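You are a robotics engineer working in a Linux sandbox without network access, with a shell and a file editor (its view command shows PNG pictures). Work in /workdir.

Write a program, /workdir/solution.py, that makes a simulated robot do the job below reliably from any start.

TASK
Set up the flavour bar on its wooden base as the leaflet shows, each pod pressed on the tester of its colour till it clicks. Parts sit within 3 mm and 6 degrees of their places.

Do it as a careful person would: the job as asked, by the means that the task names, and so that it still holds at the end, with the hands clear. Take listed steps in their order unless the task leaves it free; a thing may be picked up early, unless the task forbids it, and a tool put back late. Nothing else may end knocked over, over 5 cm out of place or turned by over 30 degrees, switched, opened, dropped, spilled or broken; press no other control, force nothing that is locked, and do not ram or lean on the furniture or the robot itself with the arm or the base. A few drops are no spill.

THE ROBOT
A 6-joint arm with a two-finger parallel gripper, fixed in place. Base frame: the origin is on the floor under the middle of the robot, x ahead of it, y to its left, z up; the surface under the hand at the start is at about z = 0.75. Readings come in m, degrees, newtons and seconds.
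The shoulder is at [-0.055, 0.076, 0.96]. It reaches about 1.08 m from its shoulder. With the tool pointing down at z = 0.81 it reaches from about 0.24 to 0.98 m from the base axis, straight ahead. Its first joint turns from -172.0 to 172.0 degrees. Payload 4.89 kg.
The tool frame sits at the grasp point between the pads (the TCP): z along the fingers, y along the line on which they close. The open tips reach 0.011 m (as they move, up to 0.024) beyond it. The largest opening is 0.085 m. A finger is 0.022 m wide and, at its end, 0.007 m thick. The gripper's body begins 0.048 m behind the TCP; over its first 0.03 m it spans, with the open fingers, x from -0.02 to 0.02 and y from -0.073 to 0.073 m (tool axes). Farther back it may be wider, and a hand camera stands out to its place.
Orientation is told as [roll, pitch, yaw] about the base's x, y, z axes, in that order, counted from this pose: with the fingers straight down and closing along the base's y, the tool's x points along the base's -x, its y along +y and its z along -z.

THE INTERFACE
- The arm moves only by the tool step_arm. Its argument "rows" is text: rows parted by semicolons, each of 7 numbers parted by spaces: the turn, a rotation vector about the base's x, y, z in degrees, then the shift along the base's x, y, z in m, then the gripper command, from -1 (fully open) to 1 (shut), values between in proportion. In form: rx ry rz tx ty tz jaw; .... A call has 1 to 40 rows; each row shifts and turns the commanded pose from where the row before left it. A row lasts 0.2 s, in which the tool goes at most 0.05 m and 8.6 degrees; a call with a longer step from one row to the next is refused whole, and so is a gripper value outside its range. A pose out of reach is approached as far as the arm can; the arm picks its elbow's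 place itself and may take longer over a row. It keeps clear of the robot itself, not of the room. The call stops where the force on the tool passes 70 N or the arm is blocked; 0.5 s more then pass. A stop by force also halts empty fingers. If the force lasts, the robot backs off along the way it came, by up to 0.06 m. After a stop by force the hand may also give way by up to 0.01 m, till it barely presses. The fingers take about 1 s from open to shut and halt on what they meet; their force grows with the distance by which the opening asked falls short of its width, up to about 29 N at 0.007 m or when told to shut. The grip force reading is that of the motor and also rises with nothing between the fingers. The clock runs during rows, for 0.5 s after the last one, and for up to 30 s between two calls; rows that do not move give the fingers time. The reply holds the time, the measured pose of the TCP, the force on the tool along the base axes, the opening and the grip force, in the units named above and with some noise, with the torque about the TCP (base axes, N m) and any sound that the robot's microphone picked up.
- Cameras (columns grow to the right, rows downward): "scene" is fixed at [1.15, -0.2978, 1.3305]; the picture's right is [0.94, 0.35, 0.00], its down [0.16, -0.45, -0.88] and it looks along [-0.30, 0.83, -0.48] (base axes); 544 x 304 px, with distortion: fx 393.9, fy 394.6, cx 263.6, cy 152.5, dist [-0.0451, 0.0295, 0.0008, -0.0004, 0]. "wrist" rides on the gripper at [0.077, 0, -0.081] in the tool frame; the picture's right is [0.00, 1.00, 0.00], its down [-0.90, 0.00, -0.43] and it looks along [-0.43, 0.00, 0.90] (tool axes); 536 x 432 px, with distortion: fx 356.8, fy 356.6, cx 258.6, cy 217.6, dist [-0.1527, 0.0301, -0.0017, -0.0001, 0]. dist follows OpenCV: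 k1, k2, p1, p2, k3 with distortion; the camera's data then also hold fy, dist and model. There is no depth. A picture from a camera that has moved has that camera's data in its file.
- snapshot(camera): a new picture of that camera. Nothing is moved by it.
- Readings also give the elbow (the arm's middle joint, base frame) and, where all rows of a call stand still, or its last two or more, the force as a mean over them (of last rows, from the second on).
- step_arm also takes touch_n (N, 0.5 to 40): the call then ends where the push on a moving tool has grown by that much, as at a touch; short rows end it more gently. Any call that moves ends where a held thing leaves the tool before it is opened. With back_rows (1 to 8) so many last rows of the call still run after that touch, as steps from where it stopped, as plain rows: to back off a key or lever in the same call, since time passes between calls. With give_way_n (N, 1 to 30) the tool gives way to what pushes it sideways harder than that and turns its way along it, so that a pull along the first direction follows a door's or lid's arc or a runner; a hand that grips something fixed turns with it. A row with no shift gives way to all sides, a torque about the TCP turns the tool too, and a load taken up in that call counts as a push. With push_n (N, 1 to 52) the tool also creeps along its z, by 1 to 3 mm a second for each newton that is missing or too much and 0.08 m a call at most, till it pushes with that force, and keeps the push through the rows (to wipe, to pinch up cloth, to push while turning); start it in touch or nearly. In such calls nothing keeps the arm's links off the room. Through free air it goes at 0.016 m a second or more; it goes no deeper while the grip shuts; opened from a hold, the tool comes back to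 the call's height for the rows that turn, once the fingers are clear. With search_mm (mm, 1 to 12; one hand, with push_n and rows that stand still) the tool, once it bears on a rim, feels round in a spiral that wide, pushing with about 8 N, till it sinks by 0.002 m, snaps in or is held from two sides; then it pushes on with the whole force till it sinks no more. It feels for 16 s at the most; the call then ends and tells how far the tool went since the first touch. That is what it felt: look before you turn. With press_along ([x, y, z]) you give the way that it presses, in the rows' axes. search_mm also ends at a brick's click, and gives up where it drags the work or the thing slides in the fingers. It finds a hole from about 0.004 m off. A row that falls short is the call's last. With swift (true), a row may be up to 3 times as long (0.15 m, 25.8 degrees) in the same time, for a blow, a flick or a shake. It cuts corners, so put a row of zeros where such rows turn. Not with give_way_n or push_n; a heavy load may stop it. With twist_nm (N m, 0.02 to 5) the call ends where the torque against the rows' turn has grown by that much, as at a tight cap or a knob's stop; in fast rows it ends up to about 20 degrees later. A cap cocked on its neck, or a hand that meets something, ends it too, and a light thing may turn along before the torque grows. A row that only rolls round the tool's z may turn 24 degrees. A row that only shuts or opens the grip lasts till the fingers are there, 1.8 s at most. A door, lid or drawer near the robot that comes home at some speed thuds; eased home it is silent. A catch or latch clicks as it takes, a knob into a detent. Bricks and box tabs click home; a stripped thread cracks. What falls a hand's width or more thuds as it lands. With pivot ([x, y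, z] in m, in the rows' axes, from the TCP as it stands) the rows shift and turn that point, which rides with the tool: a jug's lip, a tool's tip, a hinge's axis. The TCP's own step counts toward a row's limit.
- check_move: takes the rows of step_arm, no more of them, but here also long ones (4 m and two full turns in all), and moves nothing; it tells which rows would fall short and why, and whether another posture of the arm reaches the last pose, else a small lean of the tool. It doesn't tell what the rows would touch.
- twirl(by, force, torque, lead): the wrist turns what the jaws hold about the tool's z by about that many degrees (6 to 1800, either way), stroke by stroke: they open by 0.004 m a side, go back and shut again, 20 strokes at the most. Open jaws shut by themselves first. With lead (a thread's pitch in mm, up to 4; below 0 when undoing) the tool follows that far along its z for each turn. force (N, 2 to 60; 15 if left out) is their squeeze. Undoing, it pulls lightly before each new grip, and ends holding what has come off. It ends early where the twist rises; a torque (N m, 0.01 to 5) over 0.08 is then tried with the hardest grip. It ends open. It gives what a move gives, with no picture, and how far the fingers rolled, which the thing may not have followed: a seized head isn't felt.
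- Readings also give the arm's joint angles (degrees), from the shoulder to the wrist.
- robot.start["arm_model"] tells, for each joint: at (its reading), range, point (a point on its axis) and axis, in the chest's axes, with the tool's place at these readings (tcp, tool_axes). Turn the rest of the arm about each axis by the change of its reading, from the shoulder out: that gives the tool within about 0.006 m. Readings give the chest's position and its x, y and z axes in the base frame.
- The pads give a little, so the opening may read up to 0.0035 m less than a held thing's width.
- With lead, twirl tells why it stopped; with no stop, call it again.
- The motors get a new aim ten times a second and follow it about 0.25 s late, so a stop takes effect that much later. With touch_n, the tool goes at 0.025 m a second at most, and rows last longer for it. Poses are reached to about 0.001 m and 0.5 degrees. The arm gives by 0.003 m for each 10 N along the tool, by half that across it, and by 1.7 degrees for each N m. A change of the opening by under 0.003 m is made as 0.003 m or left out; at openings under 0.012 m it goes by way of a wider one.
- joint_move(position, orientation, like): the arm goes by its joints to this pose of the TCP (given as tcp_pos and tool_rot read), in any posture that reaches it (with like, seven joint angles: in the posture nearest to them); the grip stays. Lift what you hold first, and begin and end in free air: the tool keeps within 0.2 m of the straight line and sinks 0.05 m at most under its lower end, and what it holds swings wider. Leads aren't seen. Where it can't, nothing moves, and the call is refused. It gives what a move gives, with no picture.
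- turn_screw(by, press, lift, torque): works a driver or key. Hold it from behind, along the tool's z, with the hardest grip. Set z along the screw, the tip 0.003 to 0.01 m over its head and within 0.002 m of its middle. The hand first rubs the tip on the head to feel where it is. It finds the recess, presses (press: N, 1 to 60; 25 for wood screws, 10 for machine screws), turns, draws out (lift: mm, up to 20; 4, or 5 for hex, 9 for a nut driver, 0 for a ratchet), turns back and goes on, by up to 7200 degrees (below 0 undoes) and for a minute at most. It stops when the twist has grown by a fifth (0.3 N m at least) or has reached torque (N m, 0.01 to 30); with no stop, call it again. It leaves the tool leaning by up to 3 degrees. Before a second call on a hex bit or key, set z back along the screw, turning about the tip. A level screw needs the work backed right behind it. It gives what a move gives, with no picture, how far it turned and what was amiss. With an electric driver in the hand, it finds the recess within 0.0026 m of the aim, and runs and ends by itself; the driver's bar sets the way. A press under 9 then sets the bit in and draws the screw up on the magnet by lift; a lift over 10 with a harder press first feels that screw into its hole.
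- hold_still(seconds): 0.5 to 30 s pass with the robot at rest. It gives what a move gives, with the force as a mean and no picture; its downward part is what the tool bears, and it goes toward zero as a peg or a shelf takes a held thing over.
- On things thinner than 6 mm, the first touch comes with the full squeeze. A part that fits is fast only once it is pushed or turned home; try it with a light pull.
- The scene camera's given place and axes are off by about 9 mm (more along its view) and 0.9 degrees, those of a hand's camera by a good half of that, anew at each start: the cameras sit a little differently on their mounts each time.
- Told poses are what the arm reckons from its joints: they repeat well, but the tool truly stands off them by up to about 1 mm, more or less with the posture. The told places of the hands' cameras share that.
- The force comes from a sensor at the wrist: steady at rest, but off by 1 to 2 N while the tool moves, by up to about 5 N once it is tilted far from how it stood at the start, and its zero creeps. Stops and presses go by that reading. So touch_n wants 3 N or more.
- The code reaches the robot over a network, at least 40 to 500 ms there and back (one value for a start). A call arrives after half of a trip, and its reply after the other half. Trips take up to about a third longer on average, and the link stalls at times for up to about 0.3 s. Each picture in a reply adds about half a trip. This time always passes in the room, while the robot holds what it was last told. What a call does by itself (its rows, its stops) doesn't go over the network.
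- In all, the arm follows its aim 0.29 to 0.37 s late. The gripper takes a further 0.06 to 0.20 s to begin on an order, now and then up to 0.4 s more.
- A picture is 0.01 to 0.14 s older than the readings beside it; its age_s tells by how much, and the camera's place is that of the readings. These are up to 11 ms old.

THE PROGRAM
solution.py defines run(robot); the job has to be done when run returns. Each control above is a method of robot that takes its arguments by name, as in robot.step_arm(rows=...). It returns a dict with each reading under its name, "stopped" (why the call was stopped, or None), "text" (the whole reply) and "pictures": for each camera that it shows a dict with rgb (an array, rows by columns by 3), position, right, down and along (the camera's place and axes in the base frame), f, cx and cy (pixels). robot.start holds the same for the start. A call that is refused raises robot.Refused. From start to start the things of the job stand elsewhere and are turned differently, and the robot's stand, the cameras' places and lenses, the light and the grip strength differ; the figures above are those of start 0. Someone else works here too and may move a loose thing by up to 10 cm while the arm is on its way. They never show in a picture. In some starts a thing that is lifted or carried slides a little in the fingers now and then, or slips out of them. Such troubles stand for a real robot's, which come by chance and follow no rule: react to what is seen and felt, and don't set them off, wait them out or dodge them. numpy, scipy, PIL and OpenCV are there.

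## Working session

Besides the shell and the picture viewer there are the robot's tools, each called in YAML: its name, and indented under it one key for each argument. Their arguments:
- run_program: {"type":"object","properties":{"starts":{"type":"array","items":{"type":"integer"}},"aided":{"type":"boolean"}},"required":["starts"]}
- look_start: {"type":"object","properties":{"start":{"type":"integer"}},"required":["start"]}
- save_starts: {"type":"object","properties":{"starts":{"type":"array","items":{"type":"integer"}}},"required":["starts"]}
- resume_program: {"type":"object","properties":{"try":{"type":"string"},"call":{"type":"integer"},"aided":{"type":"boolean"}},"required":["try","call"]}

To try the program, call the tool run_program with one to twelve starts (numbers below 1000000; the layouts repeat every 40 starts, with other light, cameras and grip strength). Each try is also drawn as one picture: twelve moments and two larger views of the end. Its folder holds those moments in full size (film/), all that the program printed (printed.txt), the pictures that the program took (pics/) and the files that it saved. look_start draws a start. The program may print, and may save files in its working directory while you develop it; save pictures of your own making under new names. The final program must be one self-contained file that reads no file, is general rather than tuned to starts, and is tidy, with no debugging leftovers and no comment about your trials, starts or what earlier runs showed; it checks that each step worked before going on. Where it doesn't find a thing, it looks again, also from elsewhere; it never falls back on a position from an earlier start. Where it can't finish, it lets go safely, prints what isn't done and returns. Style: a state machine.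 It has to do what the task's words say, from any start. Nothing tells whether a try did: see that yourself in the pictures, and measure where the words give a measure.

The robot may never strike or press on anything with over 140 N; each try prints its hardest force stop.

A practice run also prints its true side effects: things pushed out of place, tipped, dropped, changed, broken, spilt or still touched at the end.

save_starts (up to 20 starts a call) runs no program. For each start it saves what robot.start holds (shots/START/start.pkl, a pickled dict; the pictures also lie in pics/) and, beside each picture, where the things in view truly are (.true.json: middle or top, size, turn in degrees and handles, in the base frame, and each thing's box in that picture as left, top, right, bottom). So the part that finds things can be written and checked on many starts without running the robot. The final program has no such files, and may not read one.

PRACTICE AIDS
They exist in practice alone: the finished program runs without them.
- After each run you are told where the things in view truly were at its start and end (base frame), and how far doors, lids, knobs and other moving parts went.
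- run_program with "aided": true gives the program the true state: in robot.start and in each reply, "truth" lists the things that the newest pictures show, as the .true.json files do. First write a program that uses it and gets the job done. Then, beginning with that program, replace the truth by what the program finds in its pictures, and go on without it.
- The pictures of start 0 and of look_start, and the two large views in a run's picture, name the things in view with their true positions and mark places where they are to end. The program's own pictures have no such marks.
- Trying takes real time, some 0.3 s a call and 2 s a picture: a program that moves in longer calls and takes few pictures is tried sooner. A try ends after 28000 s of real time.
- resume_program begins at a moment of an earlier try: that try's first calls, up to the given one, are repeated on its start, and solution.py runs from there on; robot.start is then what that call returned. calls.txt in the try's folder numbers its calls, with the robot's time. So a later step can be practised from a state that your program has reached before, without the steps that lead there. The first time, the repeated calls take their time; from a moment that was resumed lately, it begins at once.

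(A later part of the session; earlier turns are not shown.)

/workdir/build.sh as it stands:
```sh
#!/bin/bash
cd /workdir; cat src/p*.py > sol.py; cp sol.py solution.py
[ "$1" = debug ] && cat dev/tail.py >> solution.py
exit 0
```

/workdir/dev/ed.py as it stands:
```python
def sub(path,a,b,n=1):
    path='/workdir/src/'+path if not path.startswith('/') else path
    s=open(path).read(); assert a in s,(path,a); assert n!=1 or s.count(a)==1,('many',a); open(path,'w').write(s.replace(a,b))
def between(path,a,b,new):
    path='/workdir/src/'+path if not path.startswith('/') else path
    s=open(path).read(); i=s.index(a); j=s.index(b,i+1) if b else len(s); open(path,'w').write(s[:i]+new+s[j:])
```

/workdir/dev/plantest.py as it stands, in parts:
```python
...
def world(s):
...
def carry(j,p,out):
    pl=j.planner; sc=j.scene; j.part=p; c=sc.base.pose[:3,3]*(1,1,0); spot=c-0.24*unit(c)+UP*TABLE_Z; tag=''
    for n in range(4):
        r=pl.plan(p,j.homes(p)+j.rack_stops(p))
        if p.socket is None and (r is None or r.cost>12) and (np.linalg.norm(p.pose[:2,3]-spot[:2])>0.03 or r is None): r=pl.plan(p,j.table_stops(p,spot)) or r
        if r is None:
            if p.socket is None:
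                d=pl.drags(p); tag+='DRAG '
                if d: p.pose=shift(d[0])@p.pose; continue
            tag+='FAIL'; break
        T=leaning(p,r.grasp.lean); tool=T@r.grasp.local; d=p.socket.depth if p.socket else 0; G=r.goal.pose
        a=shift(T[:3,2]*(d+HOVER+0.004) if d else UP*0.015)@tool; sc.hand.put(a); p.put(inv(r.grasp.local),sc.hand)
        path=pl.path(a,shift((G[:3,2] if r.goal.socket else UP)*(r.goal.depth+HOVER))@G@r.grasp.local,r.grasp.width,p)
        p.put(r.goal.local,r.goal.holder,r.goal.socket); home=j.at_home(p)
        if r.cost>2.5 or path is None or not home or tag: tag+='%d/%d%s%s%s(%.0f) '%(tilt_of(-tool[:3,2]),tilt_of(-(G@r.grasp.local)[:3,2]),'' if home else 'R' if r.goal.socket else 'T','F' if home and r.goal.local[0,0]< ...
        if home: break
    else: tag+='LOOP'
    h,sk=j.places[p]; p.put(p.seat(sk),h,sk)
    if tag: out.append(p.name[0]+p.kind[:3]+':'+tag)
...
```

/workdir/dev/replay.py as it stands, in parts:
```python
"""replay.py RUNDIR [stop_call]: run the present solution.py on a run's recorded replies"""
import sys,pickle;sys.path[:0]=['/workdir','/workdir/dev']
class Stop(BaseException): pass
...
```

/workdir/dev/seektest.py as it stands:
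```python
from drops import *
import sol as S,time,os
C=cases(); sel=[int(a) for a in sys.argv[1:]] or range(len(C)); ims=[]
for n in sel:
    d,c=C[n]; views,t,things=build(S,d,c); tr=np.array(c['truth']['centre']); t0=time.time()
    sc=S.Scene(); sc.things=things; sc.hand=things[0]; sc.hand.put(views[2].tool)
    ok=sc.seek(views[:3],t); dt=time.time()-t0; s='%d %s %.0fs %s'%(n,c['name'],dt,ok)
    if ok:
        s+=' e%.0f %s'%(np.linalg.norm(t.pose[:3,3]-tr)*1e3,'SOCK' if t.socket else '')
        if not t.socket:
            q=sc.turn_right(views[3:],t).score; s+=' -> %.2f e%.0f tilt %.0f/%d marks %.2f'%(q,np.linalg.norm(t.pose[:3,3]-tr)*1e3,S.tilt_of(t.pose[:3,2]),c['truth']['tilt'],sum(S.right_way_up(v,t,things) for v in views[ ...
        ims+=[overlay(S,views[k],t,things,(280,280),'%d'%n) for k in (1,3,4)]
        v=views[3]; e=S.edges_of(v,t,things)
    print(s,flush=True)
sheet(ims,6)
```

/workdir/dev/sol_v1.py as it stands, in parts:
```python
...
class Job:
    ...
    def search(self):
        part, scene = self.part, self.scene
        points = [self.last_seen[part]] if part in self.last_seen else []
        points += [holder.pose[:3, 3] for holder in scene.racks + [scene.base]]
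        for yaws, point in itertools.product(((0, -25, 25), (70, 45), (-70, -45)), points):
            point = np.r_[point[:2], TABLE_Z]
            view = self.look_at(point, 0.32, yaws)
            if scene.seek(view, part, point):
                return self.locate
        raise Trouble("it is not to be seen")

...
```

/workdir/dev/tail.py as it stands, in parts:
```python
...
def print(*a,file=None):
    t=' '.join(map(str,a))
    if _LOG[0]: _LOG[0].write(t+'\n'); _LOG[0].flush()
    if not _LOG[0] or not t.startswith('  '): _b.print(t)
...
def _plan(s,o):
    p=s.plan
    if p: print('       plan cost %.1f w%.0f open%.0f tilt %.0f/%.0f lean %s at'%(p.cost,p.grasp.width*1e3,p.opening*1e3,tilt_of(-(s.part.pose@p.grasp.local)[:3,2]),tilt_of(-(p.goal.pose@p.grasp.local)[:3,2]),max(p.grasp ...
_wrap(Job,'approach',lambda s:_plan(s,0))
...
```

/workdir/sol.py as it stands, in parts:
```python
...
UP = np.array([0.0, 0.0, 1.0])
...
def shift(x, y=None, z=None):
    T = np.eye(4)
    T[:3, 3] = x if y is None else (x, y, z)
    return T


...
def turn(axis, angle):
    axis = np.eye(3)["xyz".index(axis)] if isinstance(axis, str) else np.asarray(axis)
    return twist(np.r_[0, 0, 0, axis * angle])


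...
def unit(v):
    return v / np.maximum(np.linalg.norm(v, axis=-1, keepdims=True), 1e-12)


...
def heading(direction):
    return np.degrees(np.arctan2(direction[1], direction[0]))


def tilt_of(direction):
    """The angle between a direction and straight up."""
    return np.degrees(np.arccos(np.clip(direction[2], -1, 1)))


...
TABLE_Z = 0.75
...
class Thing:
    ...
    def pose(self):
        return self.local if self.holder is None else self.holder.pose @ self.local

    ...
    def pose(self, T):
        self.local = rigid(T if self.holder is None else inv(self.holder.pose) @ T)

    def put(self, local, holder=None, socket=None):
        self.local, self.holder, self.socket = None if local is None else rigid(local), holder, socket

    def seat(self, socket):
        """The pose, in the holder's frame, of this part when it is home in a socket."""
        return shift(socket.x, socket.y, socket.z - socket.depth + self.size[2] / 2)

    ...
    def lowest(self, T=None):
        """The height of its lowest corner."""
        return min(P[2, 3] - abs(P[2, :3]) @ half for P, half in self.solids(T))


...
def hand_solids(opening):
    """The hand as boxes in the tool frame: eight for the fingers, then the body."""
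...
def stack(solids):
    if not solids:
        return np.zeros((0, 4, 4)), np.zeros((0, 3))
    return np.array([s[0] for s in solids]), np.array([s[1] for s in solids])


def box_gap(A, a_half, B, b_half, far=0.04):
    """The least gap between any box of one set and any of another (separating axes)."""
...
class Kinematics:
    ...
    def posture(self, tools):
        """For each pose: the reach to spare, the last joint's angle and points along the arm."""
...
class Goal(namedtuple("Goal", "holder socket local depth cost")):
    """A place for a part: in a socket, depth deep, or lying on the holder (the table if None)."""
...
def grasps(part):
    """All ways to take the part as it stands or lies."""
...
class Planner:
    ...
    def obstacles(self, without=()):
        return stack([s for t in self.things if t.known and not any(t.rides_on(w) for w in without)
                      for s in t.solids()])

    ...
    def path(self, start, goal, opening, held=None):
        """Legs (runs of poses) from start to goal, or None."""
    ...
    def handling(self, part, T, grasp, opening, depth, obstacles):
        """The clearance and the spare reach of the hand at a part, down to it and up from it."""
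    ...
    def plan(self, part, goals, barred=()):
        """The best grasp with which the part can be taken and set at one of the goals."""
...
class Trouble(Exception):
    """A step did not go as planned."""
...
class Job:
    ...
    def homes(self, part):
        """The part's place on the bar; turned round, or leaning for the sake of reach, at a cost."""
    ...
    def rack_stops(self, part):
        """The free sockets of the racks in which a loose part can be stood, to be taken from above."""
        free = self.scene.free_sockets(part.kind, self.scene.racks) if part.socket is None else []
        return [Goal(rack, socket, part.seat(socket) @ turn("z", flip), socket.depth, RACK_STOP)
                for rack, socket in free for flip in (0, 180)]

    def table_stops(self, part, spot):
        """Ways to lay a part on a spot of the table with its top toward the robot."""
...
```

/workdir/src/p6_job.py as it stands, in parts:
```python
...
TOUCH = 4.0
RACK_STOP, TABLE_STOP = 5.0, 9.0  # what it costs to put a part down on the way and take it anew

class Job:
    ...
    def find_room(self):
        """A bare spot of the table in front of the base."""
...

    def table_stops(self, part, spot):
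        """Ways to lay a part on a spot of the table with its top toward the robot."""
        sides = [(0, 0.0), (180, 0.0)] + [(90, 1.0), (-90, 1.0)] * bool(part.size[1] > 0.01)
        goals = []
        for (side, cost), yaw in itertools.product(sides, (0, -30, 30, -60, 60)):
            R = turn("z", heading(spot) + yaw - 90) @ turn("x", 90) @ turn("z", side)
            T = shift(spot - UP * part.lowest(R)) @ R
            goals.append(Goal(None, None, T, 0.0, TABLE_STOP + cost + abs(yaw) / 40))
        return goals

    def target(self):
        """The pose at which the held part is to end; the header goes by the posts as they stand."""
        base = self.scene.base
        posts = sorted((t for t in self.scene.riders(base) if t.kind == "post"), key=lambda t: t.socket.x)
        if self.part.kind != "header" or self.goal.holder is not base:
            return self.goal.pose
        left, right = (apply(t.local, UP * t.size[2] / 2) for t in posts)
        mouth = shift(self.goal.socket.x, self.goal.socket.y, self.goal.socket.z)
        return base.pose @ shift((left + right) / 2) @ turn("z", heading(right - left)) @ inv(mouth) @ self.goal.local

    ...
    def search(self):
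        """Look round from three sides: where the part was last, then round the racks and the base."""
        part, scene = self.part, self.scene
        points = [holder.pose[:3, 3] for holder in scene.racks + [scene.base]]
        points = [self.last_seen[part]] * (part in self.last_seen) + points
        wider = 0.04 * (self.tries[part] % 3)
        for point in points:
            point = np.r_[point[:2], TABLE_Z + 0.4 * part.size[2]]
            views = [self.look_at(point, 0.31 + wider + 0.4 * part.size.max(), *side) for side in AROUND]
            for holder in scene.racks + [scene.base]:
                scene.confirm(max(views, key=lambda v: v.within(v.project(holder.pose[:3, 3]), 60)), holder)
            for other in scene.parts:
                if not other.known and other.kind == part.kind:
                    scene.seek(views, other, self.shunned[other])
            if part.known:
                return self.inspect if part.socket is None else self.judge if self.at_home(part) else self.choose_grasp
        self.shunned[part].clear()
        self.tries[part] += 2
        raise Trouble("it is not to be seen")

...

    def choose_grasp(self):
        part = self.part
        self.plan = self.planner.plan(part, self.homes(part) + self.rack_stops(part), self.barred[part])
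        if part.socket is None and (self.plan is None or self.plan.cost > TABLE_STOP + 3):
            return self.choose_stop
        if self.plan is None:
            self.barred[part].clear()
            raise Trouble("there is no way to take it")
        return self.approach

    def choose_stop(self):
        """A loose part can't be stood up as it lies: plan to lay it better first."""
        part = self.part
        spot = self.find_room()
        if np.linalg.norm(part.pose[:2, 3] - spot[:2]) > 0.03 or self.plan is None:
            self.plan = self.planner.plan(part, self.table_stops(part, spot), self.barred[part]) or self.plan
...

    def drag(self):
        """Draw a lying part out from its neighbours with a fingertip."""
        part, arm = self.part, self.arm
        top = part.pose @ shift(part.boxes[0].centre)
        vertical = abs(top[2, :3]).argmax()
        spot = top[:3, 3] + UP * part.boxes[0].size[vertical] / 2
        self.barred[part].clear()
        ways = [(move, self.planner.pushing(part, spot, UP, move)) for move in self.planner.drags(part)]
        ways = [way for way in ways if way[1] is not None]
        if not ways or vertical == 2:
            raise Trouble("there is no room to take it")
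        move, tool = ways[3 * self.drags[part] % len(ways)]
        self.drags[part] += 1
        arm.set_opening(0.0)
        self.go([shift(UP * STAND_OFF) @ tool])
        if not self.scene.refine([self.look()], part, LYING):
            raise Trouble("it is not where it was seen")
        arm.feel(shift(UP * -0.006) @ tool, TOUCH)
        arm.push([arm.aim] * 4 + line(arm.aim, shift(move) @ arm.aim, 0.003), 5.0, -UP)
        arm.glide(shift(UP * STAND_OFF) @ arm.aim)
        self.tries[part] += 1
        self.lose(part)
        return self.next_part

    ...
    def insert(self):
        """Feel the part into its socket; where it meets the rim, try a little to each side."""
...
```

```bash
cd /workdir && export OMP_NUM_THREADS=1 && cat > dev/t1.py <<'EOF'
from plantest import *
j=world(int(sys.argv[1])); sc=j.scene; pl=j.planner
for p in sc.parts[:8]: h,sk=j.places[p]; p.put(p.seat(sk),h,sk)
p=sc.parts[11]; c=sc.base.pose[:3,3]*(1,1,0); spot=c-0.24*unit(c)+UP*TABLE_Z; print(spot,c,heading(sc.base.pose[:,0]))
g=j.table_stops(p,spot)[0]; p.put(g.local); print('top dir',p.pose[:3,2].round(2)); ob=pl.obstacles([p])
goals=j.homes(p)+j.rack_stops(p)[:2]
for gr in grasps(p):
    tool=p.pose@gr.local
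    if abs(gr.width-0.0238)>1e-3 or gr.cost>3 or tool[:3,2]@p.pose[:3,2]>-0.2: continue
    a=pl.handling(p,p.pose,gr,gr.width+0.012,0,ob)
    print('t%d cam%s c%.1f z%.0f pick %.0f/%.0f'%(tilt_of(-tool[:3,2]),'up' if tool[2,0]>0 else 'dn',gr.cost,gr.local[2,3]*1e3,a[0]*1e3,a[1]*1e3),' '.join('%.0f/%.0f'%tuple(np.array(pl.handling(p,G.pose,gr,gr.width+0.012,G.depth,ob))*1e3) for G in goals))
EOF
python3 dev/t1.py 0
```

```text
[0.52318046 0.34806335 0.75      ] [0.723 0.481 0.   ] 29.999999999999993
top dir [-0.83 -0.55  0.  ]
t74 camup c0.3 z10 pick -1000/-1000 -1000/-1 -0/12 -1000/-1000 -0/178
t74 camdn c0.3 z10 pick -164/91 -1000/-1 -0/12 0/25 -1000/-1000
t74 camup c0.4 z14 pick -1000/-1000 -1000/-1 -0/12 -1000/-1000 -0/178
t74 camdn c0.4 z14 pick -164/88 -1000/-1 -0/12 0/25 -1000/-1000
t74 camup c0.5 z17 pick -1000/-1000 -1000/-1 3/12 -1000/-1000 1/178
t74 camdn c0.5 z17 pick -164/84 -1000/-1 3/12 1/25 -1000/-1000
t74 camup c0.9 z21 pick -1000/-1000 -1000/-1 6/12 -1000/-1000 4/178
t74 camdn c0.9 z21 pick -164/81 -1000/-1 6/12 4/25 -1000/-1000
t65 camup c0.5 z9 pick -1000/-1000 -1000/-7 -0/13 -1000/-1000 -0/217
t65 camdn c0.5 z9 pick -112/66 -1000/-7 -0/13 -1000/-23 -1000/-1000
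t65 camup c0.6 z13 pick -1000/-1000 -1000/-7 -0/13 -1000/-1000 -0/217
t65 camdn c0.6 z13 pick -112/62 -1000/-7 -0/13 -1000/-23 -1000/-1000
t65 camup c0.8 z16 pick -1000/-1000 -1000/-7 3/13 -1000/-1000 -0/217
t65 camdn c0.8 z16 pick -112/59 -1000/-7 3/13 -1000/-23 -1000/-1000
t65 camup c1.0 z20 pick -1000/-1000 -1000/-7 6/13 -1000/-1000 3/217
t65 camdn c1.0 z20 pick -112/55 -1000/-7 6/13 -1000/-23 -1000/-1000
t54 camup c0.6 z7 pick -60/56 -1000/-13 -7/13 -1000/-1000 -0/250
t54 camdn c0.6 z7 pick -60/56 -1000/-13 0/13 -1000/-69 -1000/-1000
t54 camup c0.5 z11 pick -59/53 -1000/-13 -7/13 -1000/-1000 -0/250
t54 camdn c0.5 z11 pick -59/53 -1000/-13 0/13 -1000/-69 -1000/-1000
t54 camup c0.7 z14 pick -59/49 -1000/-13 -7/13 -1000/-1000 -0/250
t54 camdn c0.7 z14 pick -59/49 -1000/-13 1/13 -1000/-69 -1000/-1000
t54 camup c1.0 z18 pick -59/45 -1000/-13 -7/13 -1000/-1000 1/250
t54 camdn c1.0 z18 pick -59/45 -1000/-13 4/13 -1000/-69 -1000/-1000
t44 camup c0.6 z4 pick -9/64 -1000/-19 -14/11 -1000/-1000 -22/268
t44 camdn c0.6 z4 pick -31/64 -1000/-19 -0/11 -1000/-112 -1000/-1000
t44 camup c0.6 z8 pick -9/60 -1000/-19 -14/11 -1000/-1000 -19/268
t44 camdn c0.6 z8 pick -31/60 -1000/-19 -0/11 -1000/-112 -1000/-1000
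t44 camup c0.6 z11 pick -9/56 -1000/-19 -14/11 -1000/-1000 -15/269
t44 camdn c0.6 z11 pick -31/56 -1000/-19 -0/11 -1000/-112 -1000/-1000
t44 camup c1.0 z15 pick -9/52 -1000/-19 -14/11 -1000/-1000 -11/269
t44 camdn c1.0 z15 pick -31/52 -1000/-19 2/11 -1000/-112 -1000/-1000
t34 camup c0.7 z1 pick 5/86 -1000/-27 -15/6 -1000/-1000 -53/274
t34 camdn c0.7 z1 pick -9/86 -1000/-27 -11/6 -1000/-150 -1000/-1000
t34 camup c0.5 z5 pick 5/83 -1000/-27 -15/6 -1000/-1000 -50/275
t34 camdn c0.5 z5 pick -9/83 -1000/-27 -8/6 -1000/-150 -1000/-1000
t34 camup c0.6 z8 pick 5/79 -1000/-27 -15/6 -1000/-1000 -46/275
t34 camdn c0.6 z8 pick -9/79 -1000/-27 -4/6 -1000/-150 -1000/-1000
t34 camup c0.9 z12 pick 5/75 -1000/-27 -15/6 -1000/-1000 -42/276
t34 camdn c0.9 z12 pick -9/75 -1000/-27 -1/6 -1000/-150 -1000/-1000
t19 camup c0.7 z-3 pick 5/138 -1000/-43 -1000/-12 -1000/-1000 -131/258
t19 camdn c0.7 z-3 pick 5/138 -1000/-43 -1000/-12 -1000/-199 -1000/-1000
t19 camup c0.4 z1 pick 5/134 -1000/-43 -1000/-12 -1000/-1000 -127/260
t19 camdn c0.4 z1 pick 5/134 -1000/-43 -1000/-12 -1000/-199 -1000/-1000
t19 camup c0.4 z4 pick 5/130 -1000/-43 -1000/-12 -1000/-1000 -124/261
t19 camdn c0.4 z4 pick 5/130 -1000/-43 -1000/-12 -1000/-199 -1000/-1000
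t19 camup c0.6 z8 pick 5/126 -1000/-43 -1000/-12 -1000/-1000 -120/262
t19 camdn c0.6 z8 pick 5/126 -1000/-43 -1000/-12 -1000/-199 -1000/-1000
t19 camup c1.0 z11 pick 5/122 -1000/-43 -1000/-12 -1000/-1000 -116/263
t19 camdn c1.0 z11 pick 5/122 -1000/-43 -1000/-12 -1000/-199 -1000/-1000
```

```bash
cd /workdir && export OMP_NUM_THREADS=1 && cat >> dev/t1.py <<'EOF'
print('---')
for gr in grasps(p):
    tool=p.pose@gr.local
    if abs(gr.width-0.0238)>1e-3 or tool[2,0]<0 or abs(tilt_of(-tool[:3,2])-45)>1 or abs(gr.local[2,3]-0.011)>0.001 or tool[:3,2]@p.pose[:3,2]>-0.2: continue
    for G in (goals[1],goals[3]):
        T=G.pose@gr.local; loc,half=stack(hand_solids(0.036)); B=T@loc; print(T[:3,3].round(3),T[:3,0].round(2),T[:3,2].round(2))
        print([round(1e3*box_gap(B[k:k+1],half[k:k+1],*ob)) for k in range(len(B))], (1e3*(B[:,2,3]-(abs(B[:,2,:3])*half).sum(-1)-0.753)).round())
        _,_,ch,r=pl.kin.posture(T[None]); print((1e3*(ch[0,:,2]-r-0.75)).round())
print(pl.kin.tool,pl.kin.link,pl.kin.side)
EOF
python3 dev/t1.py 0 | sed -n '/---/,$p'
```

```text
---
[0.801 0.501 0.858] [ 0.35 -0.61 -0.71] [-0.35  0.61 -0.71]
[6, 6, 17, 17, 39, 39, 40, 40, 40, 29, -14] [ 81.  81.  92.  92. 102. 102. 110. 110. 120. 121.  71.]
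[177. 206. 224. 237. 250. 261. 250. 250. 250. 266. 272. 277. 283. 289.
 295. 301.]
[0.476 0.677 0.792] [-0.5  -0.5  -0.71] [ 0.5   0.5  -0.71]
[0, 0, 8, 5, 22, 21, 34, 33, 40, 40, 40] [15. 15. 26. 26. 36. 36. 44. 44. 54. 55.  5.]
[111. 140. 158. 123.  87.  56.  87.  87.  87. 147. 193. 240. 286. 332.
 379. 425.]
0.24196381 0.10001654519654869 0.13402451145430416
```

```bash
cd /workdir && export OMP_NUM_THREADS=1 && python3 - <<'EOF'
import sys; sys.path.insert(0,'/workdir/dev')
from ed import *
F='p6_job.py'
between(F,'    def table_stops(','    def target(','''    def table_stops(self, part, spot):
        """The ways to lay a part on a spot of the table from which it can then be stood up."""
        lying, goals = part.pose, []
        on_edge = abs(lying[2, 0]) > 0.7 and part.size[1] > 0.01
        for yaw in range(0, 360, 45):
            R = turn("z", heading(spot) + yaw) @ turn("x", 90) @ turn("z", 90 * on_edge)
            part.pose = T = shift(spot - UP * part.lowest(R)) @ R
            onward = self.planner.plan(part, self.homes(part) + self.rack_stops(part))
            if onward is not None:
                goals += [Goal(None, None, T @ turn("z", flip), 0.0, TABLE_STOP + onward.cost) for flip in (0, 180)]
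        part.pose = lying
        return goals

''')
between(F,'    def choose_grasp(','    def drag(','''    def choose_grasp(self):
        part = self.part
        self.plan = self.planner.plan(part, self.homes(part) + self.rack_stops(part), self.barred[part])
        if self.plan is None and part.socket is not None:
            self.barred[part].clear()
            raise Trouble("there is no way to take it")
        return self.choose_stop if self.plan is None else self.approach

    def choose_stop(self):
        """A loose part can't be stood up as it lies: plan to lay it better first."""
        part = self.part
        self.plan = self.planner.plan(part, self.table_stops(part, self.find_room()), self.barred[part])
        return self.drag if self.plan is None else self.approach

''')
sub(F,'''RACK_STOP, TABLE_STOP = 5.0, 9.0  # what it costs to put a part down on the way and take it anew''','''STOP = 4.0  # what it costs to put a part down on the way and take it anew''')
sub(F,'RACK_STOP','STOP'); sub(F,'TABLE_STOP','STOP')
sub('/workdir/dev/plantest.py',"if p.socket is None and (r is None or r.cost>12) and (np.linalg.norm(p.pose[:2,3]-spot[:2])>0.03 or r is None): r=pl.plan(p,j.table_stops(p,spot)) or r","if p.socket is None and r is None: r=pl.plan(p,j.table_stops(p,spot))")
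EOF
./build.sh; (python3 dev/plantest.py $(seq 0 19) > /tmp/a.txt 2>&1 &  python3 dev/plantest.py $(seq 20 39) > /tmp/b.txt 2>&1; wait); cat /tmp/a.txt /tmp/b.txt | sed 's/pod:/:/g'
```

```text
0 19s t:19/70(6) |m:10/0T(11) 54/35(4) |c:10/10T(14) 54/35R(10) 0/0(2) |ppos:20/19(3) |hhea:25/25(4) 
1 11s t:3/0T(9) 54/35(4) |c:0/0T(9) 54/35(4) 
2 10s t:0/0T(10) 54/35(4) |c:DRAG 54/35(4) 
3 13s t:44/45(5) |m:10/10T(11) 54/35(4) |c:0/0T(9) 54/35(4) 
4 14s t:0/0T(11) 54/35(4) |m:DRAG 19/70(6) |c:0/0T(9) 54/35(4) 
5 8s t:19/70(6) |c:0/0T(9) 54/35(4) 
6 21s tpla:10/10F(3) |t:0/0T(14) 54/35R(10) 10/10(3) |v:10/10T(10) 54/35(4) |c:10/10T(9) 54/35(4) |hhea:15/14F(5) 
7 7s cpla:0/0NOPATH(1) |m:DRAG 54/35(4) |v:19/70(6) 
8 12s v:0/0T(10) 54/35(4) |c:10/10T(10) 54/35(4) |hhea:25/25(3) 
9 7s t:0/0T(9) 54/35(4) |v:19/70(6) |c:34/45(4) 
10 11s m:0/0T(8) 54/35(4) |c:0/0T(9) 54/35(4) 
11 11s t:19/70(6) |m:0/0T(9) 54/35(4) 
12 7s t:42/45(5) |m:0/0T(9) 54/35(4) |c:29/70(6) 
13 13s m:44/45(5) |v:10/10T(11) 54/35(4) |c:10/10T(12) 54/35(4) 
14 18s t:0/0T(8) 54/35(4) |v:0/0T(9) 54/35(4) |c:0/0T(9) 54/35(4) 
15 10s m:19/70(6) |v:0/10T(10) 55/35(4) |c:0/0T(9) 54/35(4) |hhea:25/25(3) 
16 21s t:0/0T(9) 54/35(4) |m:0/0T(8) 54/35(4) |c:0/0T(10) 54/35(4) 
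17 7s m:10/10T(10) 54/35(4) |c:29/70(6) 
18 16s t:0/0T(9) 54/35(4) |m:3/0T(9) 54/35(4) |c:0/0T(9) 54/35(4) 
19 9s t:10/10T(10) 54/35(4) |m:0/0T(9) 54/35(4) 
20 6s t:19/70(6) |v:19/70(6) |c:0/0T(9) 54/35(4) 
21 16s tpla:10/10F(4) |t:0/0T(9) 54/35(4) |m:0/0T(9) 54/35(4) |c:0/0T(8) 54/35(4) |hhea:30/29(4) 
22 9s t:0/0T(10) 54/35(4) |c:0/0T(10) 54/35(4) 
23 14s t:0/0T(9) 54/35(4) |m:0/0T(9) 54/35(4) |c:0/0T(9) 54/35(4) 
24 15s t:45/45(6) |v:10/10T(11) 54/35(4) |c:3/0T(9) 54/35(4) 
25 18s tpla:10/10F(3) |mpla:10/10F(3) |vpla:4/0(3) |t:9/0T(16) 54/35R(10) 10/10(3) |c:0/0T(9) 54/35(4) |hhea:35/35F(8) 
26 8s t:45/45(5) |m:10/10T(11) 54/35(4) |c:47/45(5) 
27 7s t:0/0T(9) 54/35(4) |m:17/70(6) |c:19/70(6) 
28 6s t:2/10T(9) 54/35(4) 
29 14s t:45/45(5) |v:0/0T(9) 54/35(4) |c:DRAG 10/10T(9) 54/35(4) 
30 26s t:10/10T(10) 54/35(4) |v:0/0T(9) 54/35(4) |c:0/0T(9) 54/35(4) 
31 13s vpla:4/0(3) |t:0/0T(9) 54/35(4) |c:0/0T(11) 54/35(4) |hhea:30/29F(6) 
32 21s t:DRAG 0/0T(9) 54/35(4) |v:10/10T(12) 54/35(4) |c:12/10T(9) 54/35(4) 
33 9s tpla:10/10F(3) |t:0/0T(10) 54/35(5) |m:19/70(6) |c:10/10T(10) 54/35(4) |hhea:10/10F(5) 
34 10s t:0/0T(9) 54/35(4) |c:10/10T(12) 54/35(4) 
35 12s t:0/0T(9) 55/35(4) |m:0/0T(9) 54/35(4) |c:54/35(5) 
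36 10s m:0/0T(9) 54/35(4) |c:0/0T(9) 54/35(4) |hhea:10/10(4) 
37 10s m:0/0T(10) 54/35(4) |c:0/0T(8) 54/35(4) 
38 29s cpla:10/10F(4) |t:19/70(6) |v:DRAG 0/0T(8) 54/35(4) |c:0/0T(14) 54/35R(10) 10/10(3) 
39 16s t:0/0T(8) 54/35(4) |v:0/0T(9) 54/35(4) |c:10/10T(9) 54/35(4) |hhea:45/45(8) 
```

```bash
cd /workdir && python3 -m pyflakes sol.py 2>/dev/null | head; ./build.sh debug && python3 -c "import solution"
```

```text
(no output)
```

run_program:
  starts: [8,25,32,2]

```text
start 8: the program ran to its end; ended at 396 s after 216 calls; force stops 0; side effects: none; picture: runs/013_start8/film.png
truly, at the start (base frame, m): flavour bar base middle [0.718, 0.558, 0.765], turned -36.0 degrees; tobacco plate middle [0.857, 0.309, 0.78], turned -50.0 degrees; tobacco tester middle [0.534, 0.741, 0.796], turned -45.0 degrees; menthol plate middle [0.799, 0.38, 0.78], turned -50.0 degrees; menthol tester middle [0.599, 0.676, 0.796], turned -45.0 degrees; vanilla plate middle [0.887, 0.274, 0.78], turned -50.0 degrees; vanilla tester middle [0.502, 0.774, 0.796], turned -45.0 degrees; cherry plate middle [0.828, 0.345, 0.78], turned -50.0 degrees; cherry tester middle [0.567, 0.709, 0.796], turned -45.0 degrees; grooved post middle [0.853, 0.394, 0.834], turned -50.0 degrees; grooved post middle [0.911, 0.325, 0.834], turned -50.0 degrees; header board middle [0.927, 0.397, 0.788], turned -50.0 degrees; tobacco pod middle [0.552, 0.629, 0.781], turned -45.0 degrees; menthol pod middle [0.519, 0.661, 0.781], turned -45.0 degrees; vanilla pod middle [0.49, 0.627, 0.756], turned -148.0 degrees; cherry pod middle [0.549, 0.804, 0.759], turned -157.0 degrees
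truly, at the end (base frame, m): flavour bar base middle [0.718, 0.558, 0.765], turned -36.0 degrees; tobacco plate middle [0.631, 0.572, 0.787], turned -36.0 degrees; tobacco tester middle [0.654, 0.602, 0.799], turned -36.0 degrees; menthol plate middle [0.673, 0.541, 0.787], turned -36.0 degrees; menthol tester middle [0.696, 0.572, 0.799], turned -36.0 degrees; vanilla plate middle [0.715, 0.511, 0.787], turned -36.0 degrees; vanilla tester middle [0.737, 0.541, 0.799], turned -36.0 degrees; cherry plate middle [0.758, 0.481, 0.787], turned -36.0 degrees; cherry tester middle [0.78, 0.511, 0.799], turned -36.0 degrees; grooved post middle [0.853, 0.394, 0.834], turned -50.0 degrees; grooved post middle [0.91, 0.325, 0.834], turned -50.0 degrees; header board middle [0.927, 0.397, 0.788], turned -50.0 degrees; tobacco pod middle [0.654, 0.602, 0.848], turned -36.0 degrees; menthol pod middle [0.696, 0.572, 0.848], turned -36.0 degrees; vanilla pod middle [0.49, 0.627, 0.756], turned -148.0 degrees; cherry pod middle [0.549, 0.804, 0.759], turned -157.0 degrees
Traceback (most recent call last):
  File "solution.py", line 2084, in run
    try: _J[0]=Job(r); _J[0].run()
                       ~~~~~~~~~^^
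  File "solution.py", line 1511, in run
    state = state()
  File "solution.py", line 2056, in g
    out=f(s,*a,**k)
  File "solution.py", line 1709, in search
    points = [self.last_seen[part]] * (part in self.last_seen) + points
              ~~~~~~~~~~~~~~^^^^^^
KeyError: <<run_path>.Thing object at 0x7fc4c9f5e340>

CRASH
calls 217 pics 61 cpu 18 clock 395.4

start 25: the program ran to its end; ended at 400 s after 214 calls; force stops 0; side effects: none; picture: runs/013_start25/film.png
truly, at the start (base frame, m): flavour bar base middle [0.781, 0.483, 0.765], turned -161.0 degrees; tobacco plate middle [0.928, 0.235, 0.78], turned -45.0 degrees; tobacco tester middle [0.605, 0.671, 0.796], turned -45.0 degrees; menthol plate middle [0.863, 0.3, 0.78], turned -45.0 degrees; menthol tester middle [0.67, 0.606, 0.796], turned -45.0 degrees; vanilla plate middle [0.96, 0.203, 0.78], turned -45.0 degrees; vanilla tester middle [0.572, 0.703, 0.796], turned -45.0 degrees; cherry plate middle [0.895, 0.268, 0.78], turned -45.0 degrees; cherry tester middle [0.638, 0.638, 0.796], turned -45.0 degrees; grooved post middle [0.916, 0.319, 0.834], turned -45.0 degrees; grooved post middle [0.979, 0.256, 0.834], turned -45.0 degrees; header board middle [0.989, 0.329, 0.788], turned -45.0 degrees; tobacco pod middle [0.628, 0.508, 0.759], turned 115.0 degrees; menthol pod middle [0.59, 0.591, 0.781], turned -45.0 degrees; vanilla pod middle [0.558, 0.623, 0.781], turned -45.0 degrees; cherry pod middle [0.527, 0.579, 0.756], turned 168.0 degrees
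truly, at the end (base frame, m): flavour bar base middle [0.781, 0.483, 0.765], turned -161.0 degrees; tobacco plate middle [0.841, 0.547, 0.787], turned 19.0 degrees; tobacco tester middle [0.854, 0.511, 0.799], turned -161.0 degrees; menthol plate middle [0.793, 0.53, 0.787], turned 19.0 degrees; menthol tester middle [0.805, 0.494, 0.799], turned -161.0 degrees; vanilla plate middle [0.743, 0.513, 0.787], turned -160.0 degrees; vanilla tester middle [0.756, 0.476, 0.799], turned -161.0 degrees; cherry plate middle [0.694, 0.496, 0.787], turned -161.0 degrees; cherry tester middle [0.707, 0.46, 0.799], turned -161.0 degrees; grooved post middle [0.914, 0.318, 0.834], turned -45.0 degrees; grooved post middle [0.978, 0.255, 0.834], turned -45.0 degrees; header board middle [0.986, 0.327, 0.788], turned -45.0 degrees; tobacco pod middle [0.628, 0.508, 0.759], turned 115.0 degrees; menthol pod middle [0.805, 0.494, 0.848], turned 19.0 degrees; vanilla pod middle [0.756, 0.476, 0.848], turned 19.0 degrees; cherry pod middle [0.527, 0.579, 0.756], turned 168.0 degrees
Traceback (most recent call last):
  File "solution.py", line 2084, in run
    try: _J[0]=Job(r); _J[0].run()
                       ~~~~~~~~~^^
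  File "solution.py", line 1511, in run
    state = state()
  File "solution.py", line 2056, in g
    out=f(s,*a,**k)
  File "solution.py", line 1709, in search
    points = [self.last_seen[part]] * (part in self.last_seen) + points
              ~~~~~~~~~~~~~~^^^^^^
KeyError: <<run_path>.Thing object at 0x7fb0dfb9ac10>

CRASH
calls 215 pics 60 cpu 18 clock 399.3

start 32: the program ran to its end; ended at 318 s after 195 calls; force stops 0; side effects: none; picture: runs/013_start32/film.png
truly, at the start (base frame, m): flavour bar base middle [0.652, 0.488, 0.764], turned -89.0 degrees; tobacco plate middle [0.857, 0.306, 0.78], turned -45.0 degrees; tobacco tester middle [0.534, 0.741, 0.796], turned -45.0 degrees; menthol plate middle [0.792, 0.371, 0.78], turned -45.0 degrees; menthol tester middle [0.599, 0.676, 0.796], turned -45.0 degrees; vanilla plate middle [0.889, 0.273, 0.78], turned -45.0 degrees; vanilla tester middle [0.502, 0.774, 0.796], turned -45.0 degrees; cherry plate middle [0.824, 0.338, 0.78], turned -45.0 degrees; cherry tester middle [0.567, 0.709, 0.796], turned -45.0 degrees; grooved post middle [0.845, 0.39, 0.834], turned -45.0 degrees; grooved post middle [0.909, 0.326, 0.834], turned -45.0 degrees; header board middle [0.918, 0.4, 0.788], turned -45.0 degrees; tobacco pod middle [0.466, 0.654, 0.756], turned -135.0 degrees; menthol pod middle [0.519, 0.661, 0.781], turned -45.0 degrees; vanilla pod middle [0.492, 0.622, 0.756], turned 74.0 degrees; cherry pod middle [0.515, 0.841, 0.759], turned -59.0 degrees
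truly, at the end (base frame, m): flavour bar base middle [0.652, 0.488, 0.764], turned -89.0 degrees; tobacco plate middle [0.61, 0.565, 0.787], turned -89.0 degrees; tobacco tester middle [0.649, 0.565, 0.799], turned -89.0 degrees; menthol plate middle [0.611, 0.513, 0.786], turned -89.0 degrees; menthol tester middle [0.65, 0.514, 0.798], turned -89.0 degrees; vanilla plate middle [0.613, 0.461, 0.785], turned -89.0 degrees; vanilla tester middle [0.651, 0.462, 0.797], turned -89.0 degrees; cherry plate middle [0.613, 0.409, 0.784], turned -89.0 degrees; cherry tester middle [0.652, 0.409, 0.797], turned -89.0 degrees; grooved post middle [0.844, 0.389, 0.834], turned -45.0 degrees; grooved post middle [0.907, 0.325, 0.834], turned -45.0 degrees; header board middle [0.917, 0.399, 0.788], turned -45.0 degrees; tobacco pod middle [0.466, 0.654, 0.756], turned -135.0 degrees; menthol pod middle [0.649, 0.513, 0.847], turned -89.0 degrees; vanilla pod middle [0.492, 0.622, 0.756], turned 74.0 degrees; cherry pod middle [0.515, 0.841, 0.759], turned -59.0 degrees
Traceback (most recent call last):
  File "solution.py", line 2084, in run
    try: _J[0]=Job(r); _J[0].run()
                       ~~~~~~~~~^^
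  File "solution.py", line 1511, in run
    state = state()
  File "solution.py", line 2056, in g
    out=f(s,*a,**k)
  File "solution.py", line 1709, in search
    points = [self.last_seen[part]] * (part in self.last_seen) + points
              ~~~~~~~~~~~~~~^^^^^^
KeyError: <<run_path>.Thing object at 0x7f0f6d0d6b30>

CRASH
calls 196 pics 55 cpu 16 clock 317.7

start 2: the program ran to its end; ended at 446 s after 230 calls; force stops 0; side effects: none; picture: runs/013_start2/film.png
truly, at the start (base frame, m): flavour bar base middle [0.614, 0.453, 0.764], turned -154.0 degrees; tobacco plate middle [0.786, 0.305, 0.78], turned -45.0 degrees; tobacco tester middle [0.464, 0.741, 0.796], turned -45.0 degrees; menthol plate middle [0.721, 0.371, 0.78], turned -45.0 degrees; menthol tester middle [0.529, 0.676, 0.796], turned -45.0 degrees; vanilla plate middle [0.819, 0.273, 0.78], turned -45.0 degrees; vanilla tester middle [0.431, 0.774, 0.796], turned -45.0 degrees; cherry plate middle [0.754, 0.338, 0.78], turned -45.0 degrees; cherry tester middle [0.496, 0.709, 0.796], turned -45.0 degrees; grooved post middle [0.774, 0.39, 0.834], turned -45.0 degrees; grooved post middle [0.838, 0.326, 0.834], turned -45.0 degrees; header board middle [0.848, 0.4, 0.788], turned -45.0 degrees; tobacco pod middle [0.449, 0.599, 0.756], turned 34.0 degrees; menthol pod middle [0.449, 0.661, 0.781], turned -45.0 degrees; vanilla pod middle [0.416, 0.694, 0.781], turned -45.0 degrees; cherry pod middle [0.398, 0.643, 0.756], turned -96.0 degrees
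truly, at the end (base frame, m): flavour bar base middle [0.614, 0.453, 0.764], turned -154.0 degrees; tobacco plate middle [0.666, 0.524, 0.787], turned -154.0 degrees; tobacco tester middle [0.682, 0.489, 0.799], turned -154.0 degrees; menthol plate middle [0.619, 0.499, 0.786], turned -154.0 degrees; menthol tester middle [0.636, 0.466, 0.798], turned -153.0 degrees; vanilla plate middle [0.573, 0.477, 0.785], turned -154.0 degrees; vanilla tester middle [0.59, 0.443, 0.797], turned -154.0 degrees; cherry plate middle [0.526, 0.454, 0.784], turned -154.0 degrees; cherry tester middle [0.543, 0.42, 0.796], turned -153.0 degrees; grooved post middle [0.774, 0.39, 0.834], turned -45.0 degrees; grooved post middle [0.838, 0.326, 0.834], turned -45.0 degrees; header board middle [0.848, 0.4, 0.788], turned -45.0 degrees; tobacco pod middle [0.449, 0.599, 0.756], turned 34.0 degrees; menthol pod middle [0.636, 0.466, 0.847], turned 27.0 degrees; vanilla pod middle [0.589, 0.443, 0.846], turned 26.0 degrees; cherry pod middle [0.398, 0.643, 0.756], turned -96.0 degrees
Traceback (most recent call last):
  File "solution.py", line 2084, in run
    try: _J[0]=Job(r); _J[0].run()
                       ~~~~~~~~~^^
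  File "solution.py", line 1511, in run
    state = state()
  File "solution.py", line 2056, in g
    out=f(s,*a,**k)
  File "solution.py", line 1709, in search
    points = [self.last_seen[part]] * (part in self.last_seen) + points
              ~~~~~~~~~~~~~~^^^^^^
KeyError: <<run_path>.Thing object at 0x7fb548962b30>

CRASH
calls 231 pics 62 cpu 18 clock 445.2
```

```bash
cd /workdir && python3 - <<'EOF'
import sys; sys.path.insert(0,'/workdir/dev')
from ed import *
sub('p6_job.py','''        points = [holder.pose[:3, 3] for holder in scene.racks + [scene.base]]
        points = [self.last_seen[part]] * (part in self.last_seen) + points
''','''        points = [self.last_seen[part]] if part in self.last_seen else []
        points += [holder.pose[:3, 3] for holder in scene.racks + [scene.base]]
''')
EOF
./build.sh debug; python3 dev/sumr.py runs/013_* | grep -v -E "^\[[0-9]+\] \w+ w[0-9]+ t[0-9]+/[0-9]+ -?[01]\.[0-9] chk\.[6-9][0-9] z\S+$" | cut -c1-200
```

```text
== runs/013_start2
[59] vapl w4 t10/11 0.1 chk.00 z-0.1
[77] chpl w4 t10/11 12.0 12.5 4.2 +0.4 chk.85 z-0.2
[156] chte w24 t0/1 14.9 -0.5 chk.89 z-0.7
[177] mepo w24 t0/1 0.9 chk.95 z0.9 PRESS !snap chk.00 z0.7
[204] vapo w24 t0/1 3.2 +3.2 +3.4 chk.97 z1.4 PRESS !snap chk.93 z1.1 SEARCH <Traceback (most recent call > <<<run_path>.Thing object at > <> <CRASH> <calls 231 pics 62 cpu 18 clo>
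== runs/013_start25
[55] vapl w4 t0/0 0.1 chk.00 z-0.4
[163] mepo w24 t0/0 1.9 chk.88 z0.9 PRESS !snap chk.92 z0.3
[190] vapo w24 t0/0 2.2 chk.95 z1.6 PRESS !snap chk.93 z1.2 SEARCH <Traceback (most recent call > <<<run_path>.Thing object at > <> <CRASH> <calls 215 pics 60 cpu 18 clo>
== runs/013_start32
[19] topl w4 t10/9 -0.1 chk.87 z4.6 PRESS chk.74 z-4.5
[63] vapl w4 t10/11 0.6 chk.00 z-1.
[171] mepo w24 t0/1 2.0 chk.89 z0.6 PRESS !snap chk.88 z0.1 SEARCH <Traceback (most recent call > <<<run_path>.Thing object at > <> <CRASH> <calls 196 pics 55 cpu 16 clo>
== runs/013_start8
[55] vapl w4 t10/10 0.2 chk.00 z-1.2
[73] chpl w4 t10/10 -0.5 chk.00 z-0.2
[163] topo w24 t0/0 2.5 chk.85 z1.8 PRESS !snap chk.86 z0.6
[192] mepo w24 t0/0 1.6 chk.85 z0.8 PRESS !snap chk.85 z0.5 SEARCH <Traceback (most recent call > <<<run_path>.Thing object at > <> <CRASH> <calls 217 pics 61 cpu 18 clo>
```

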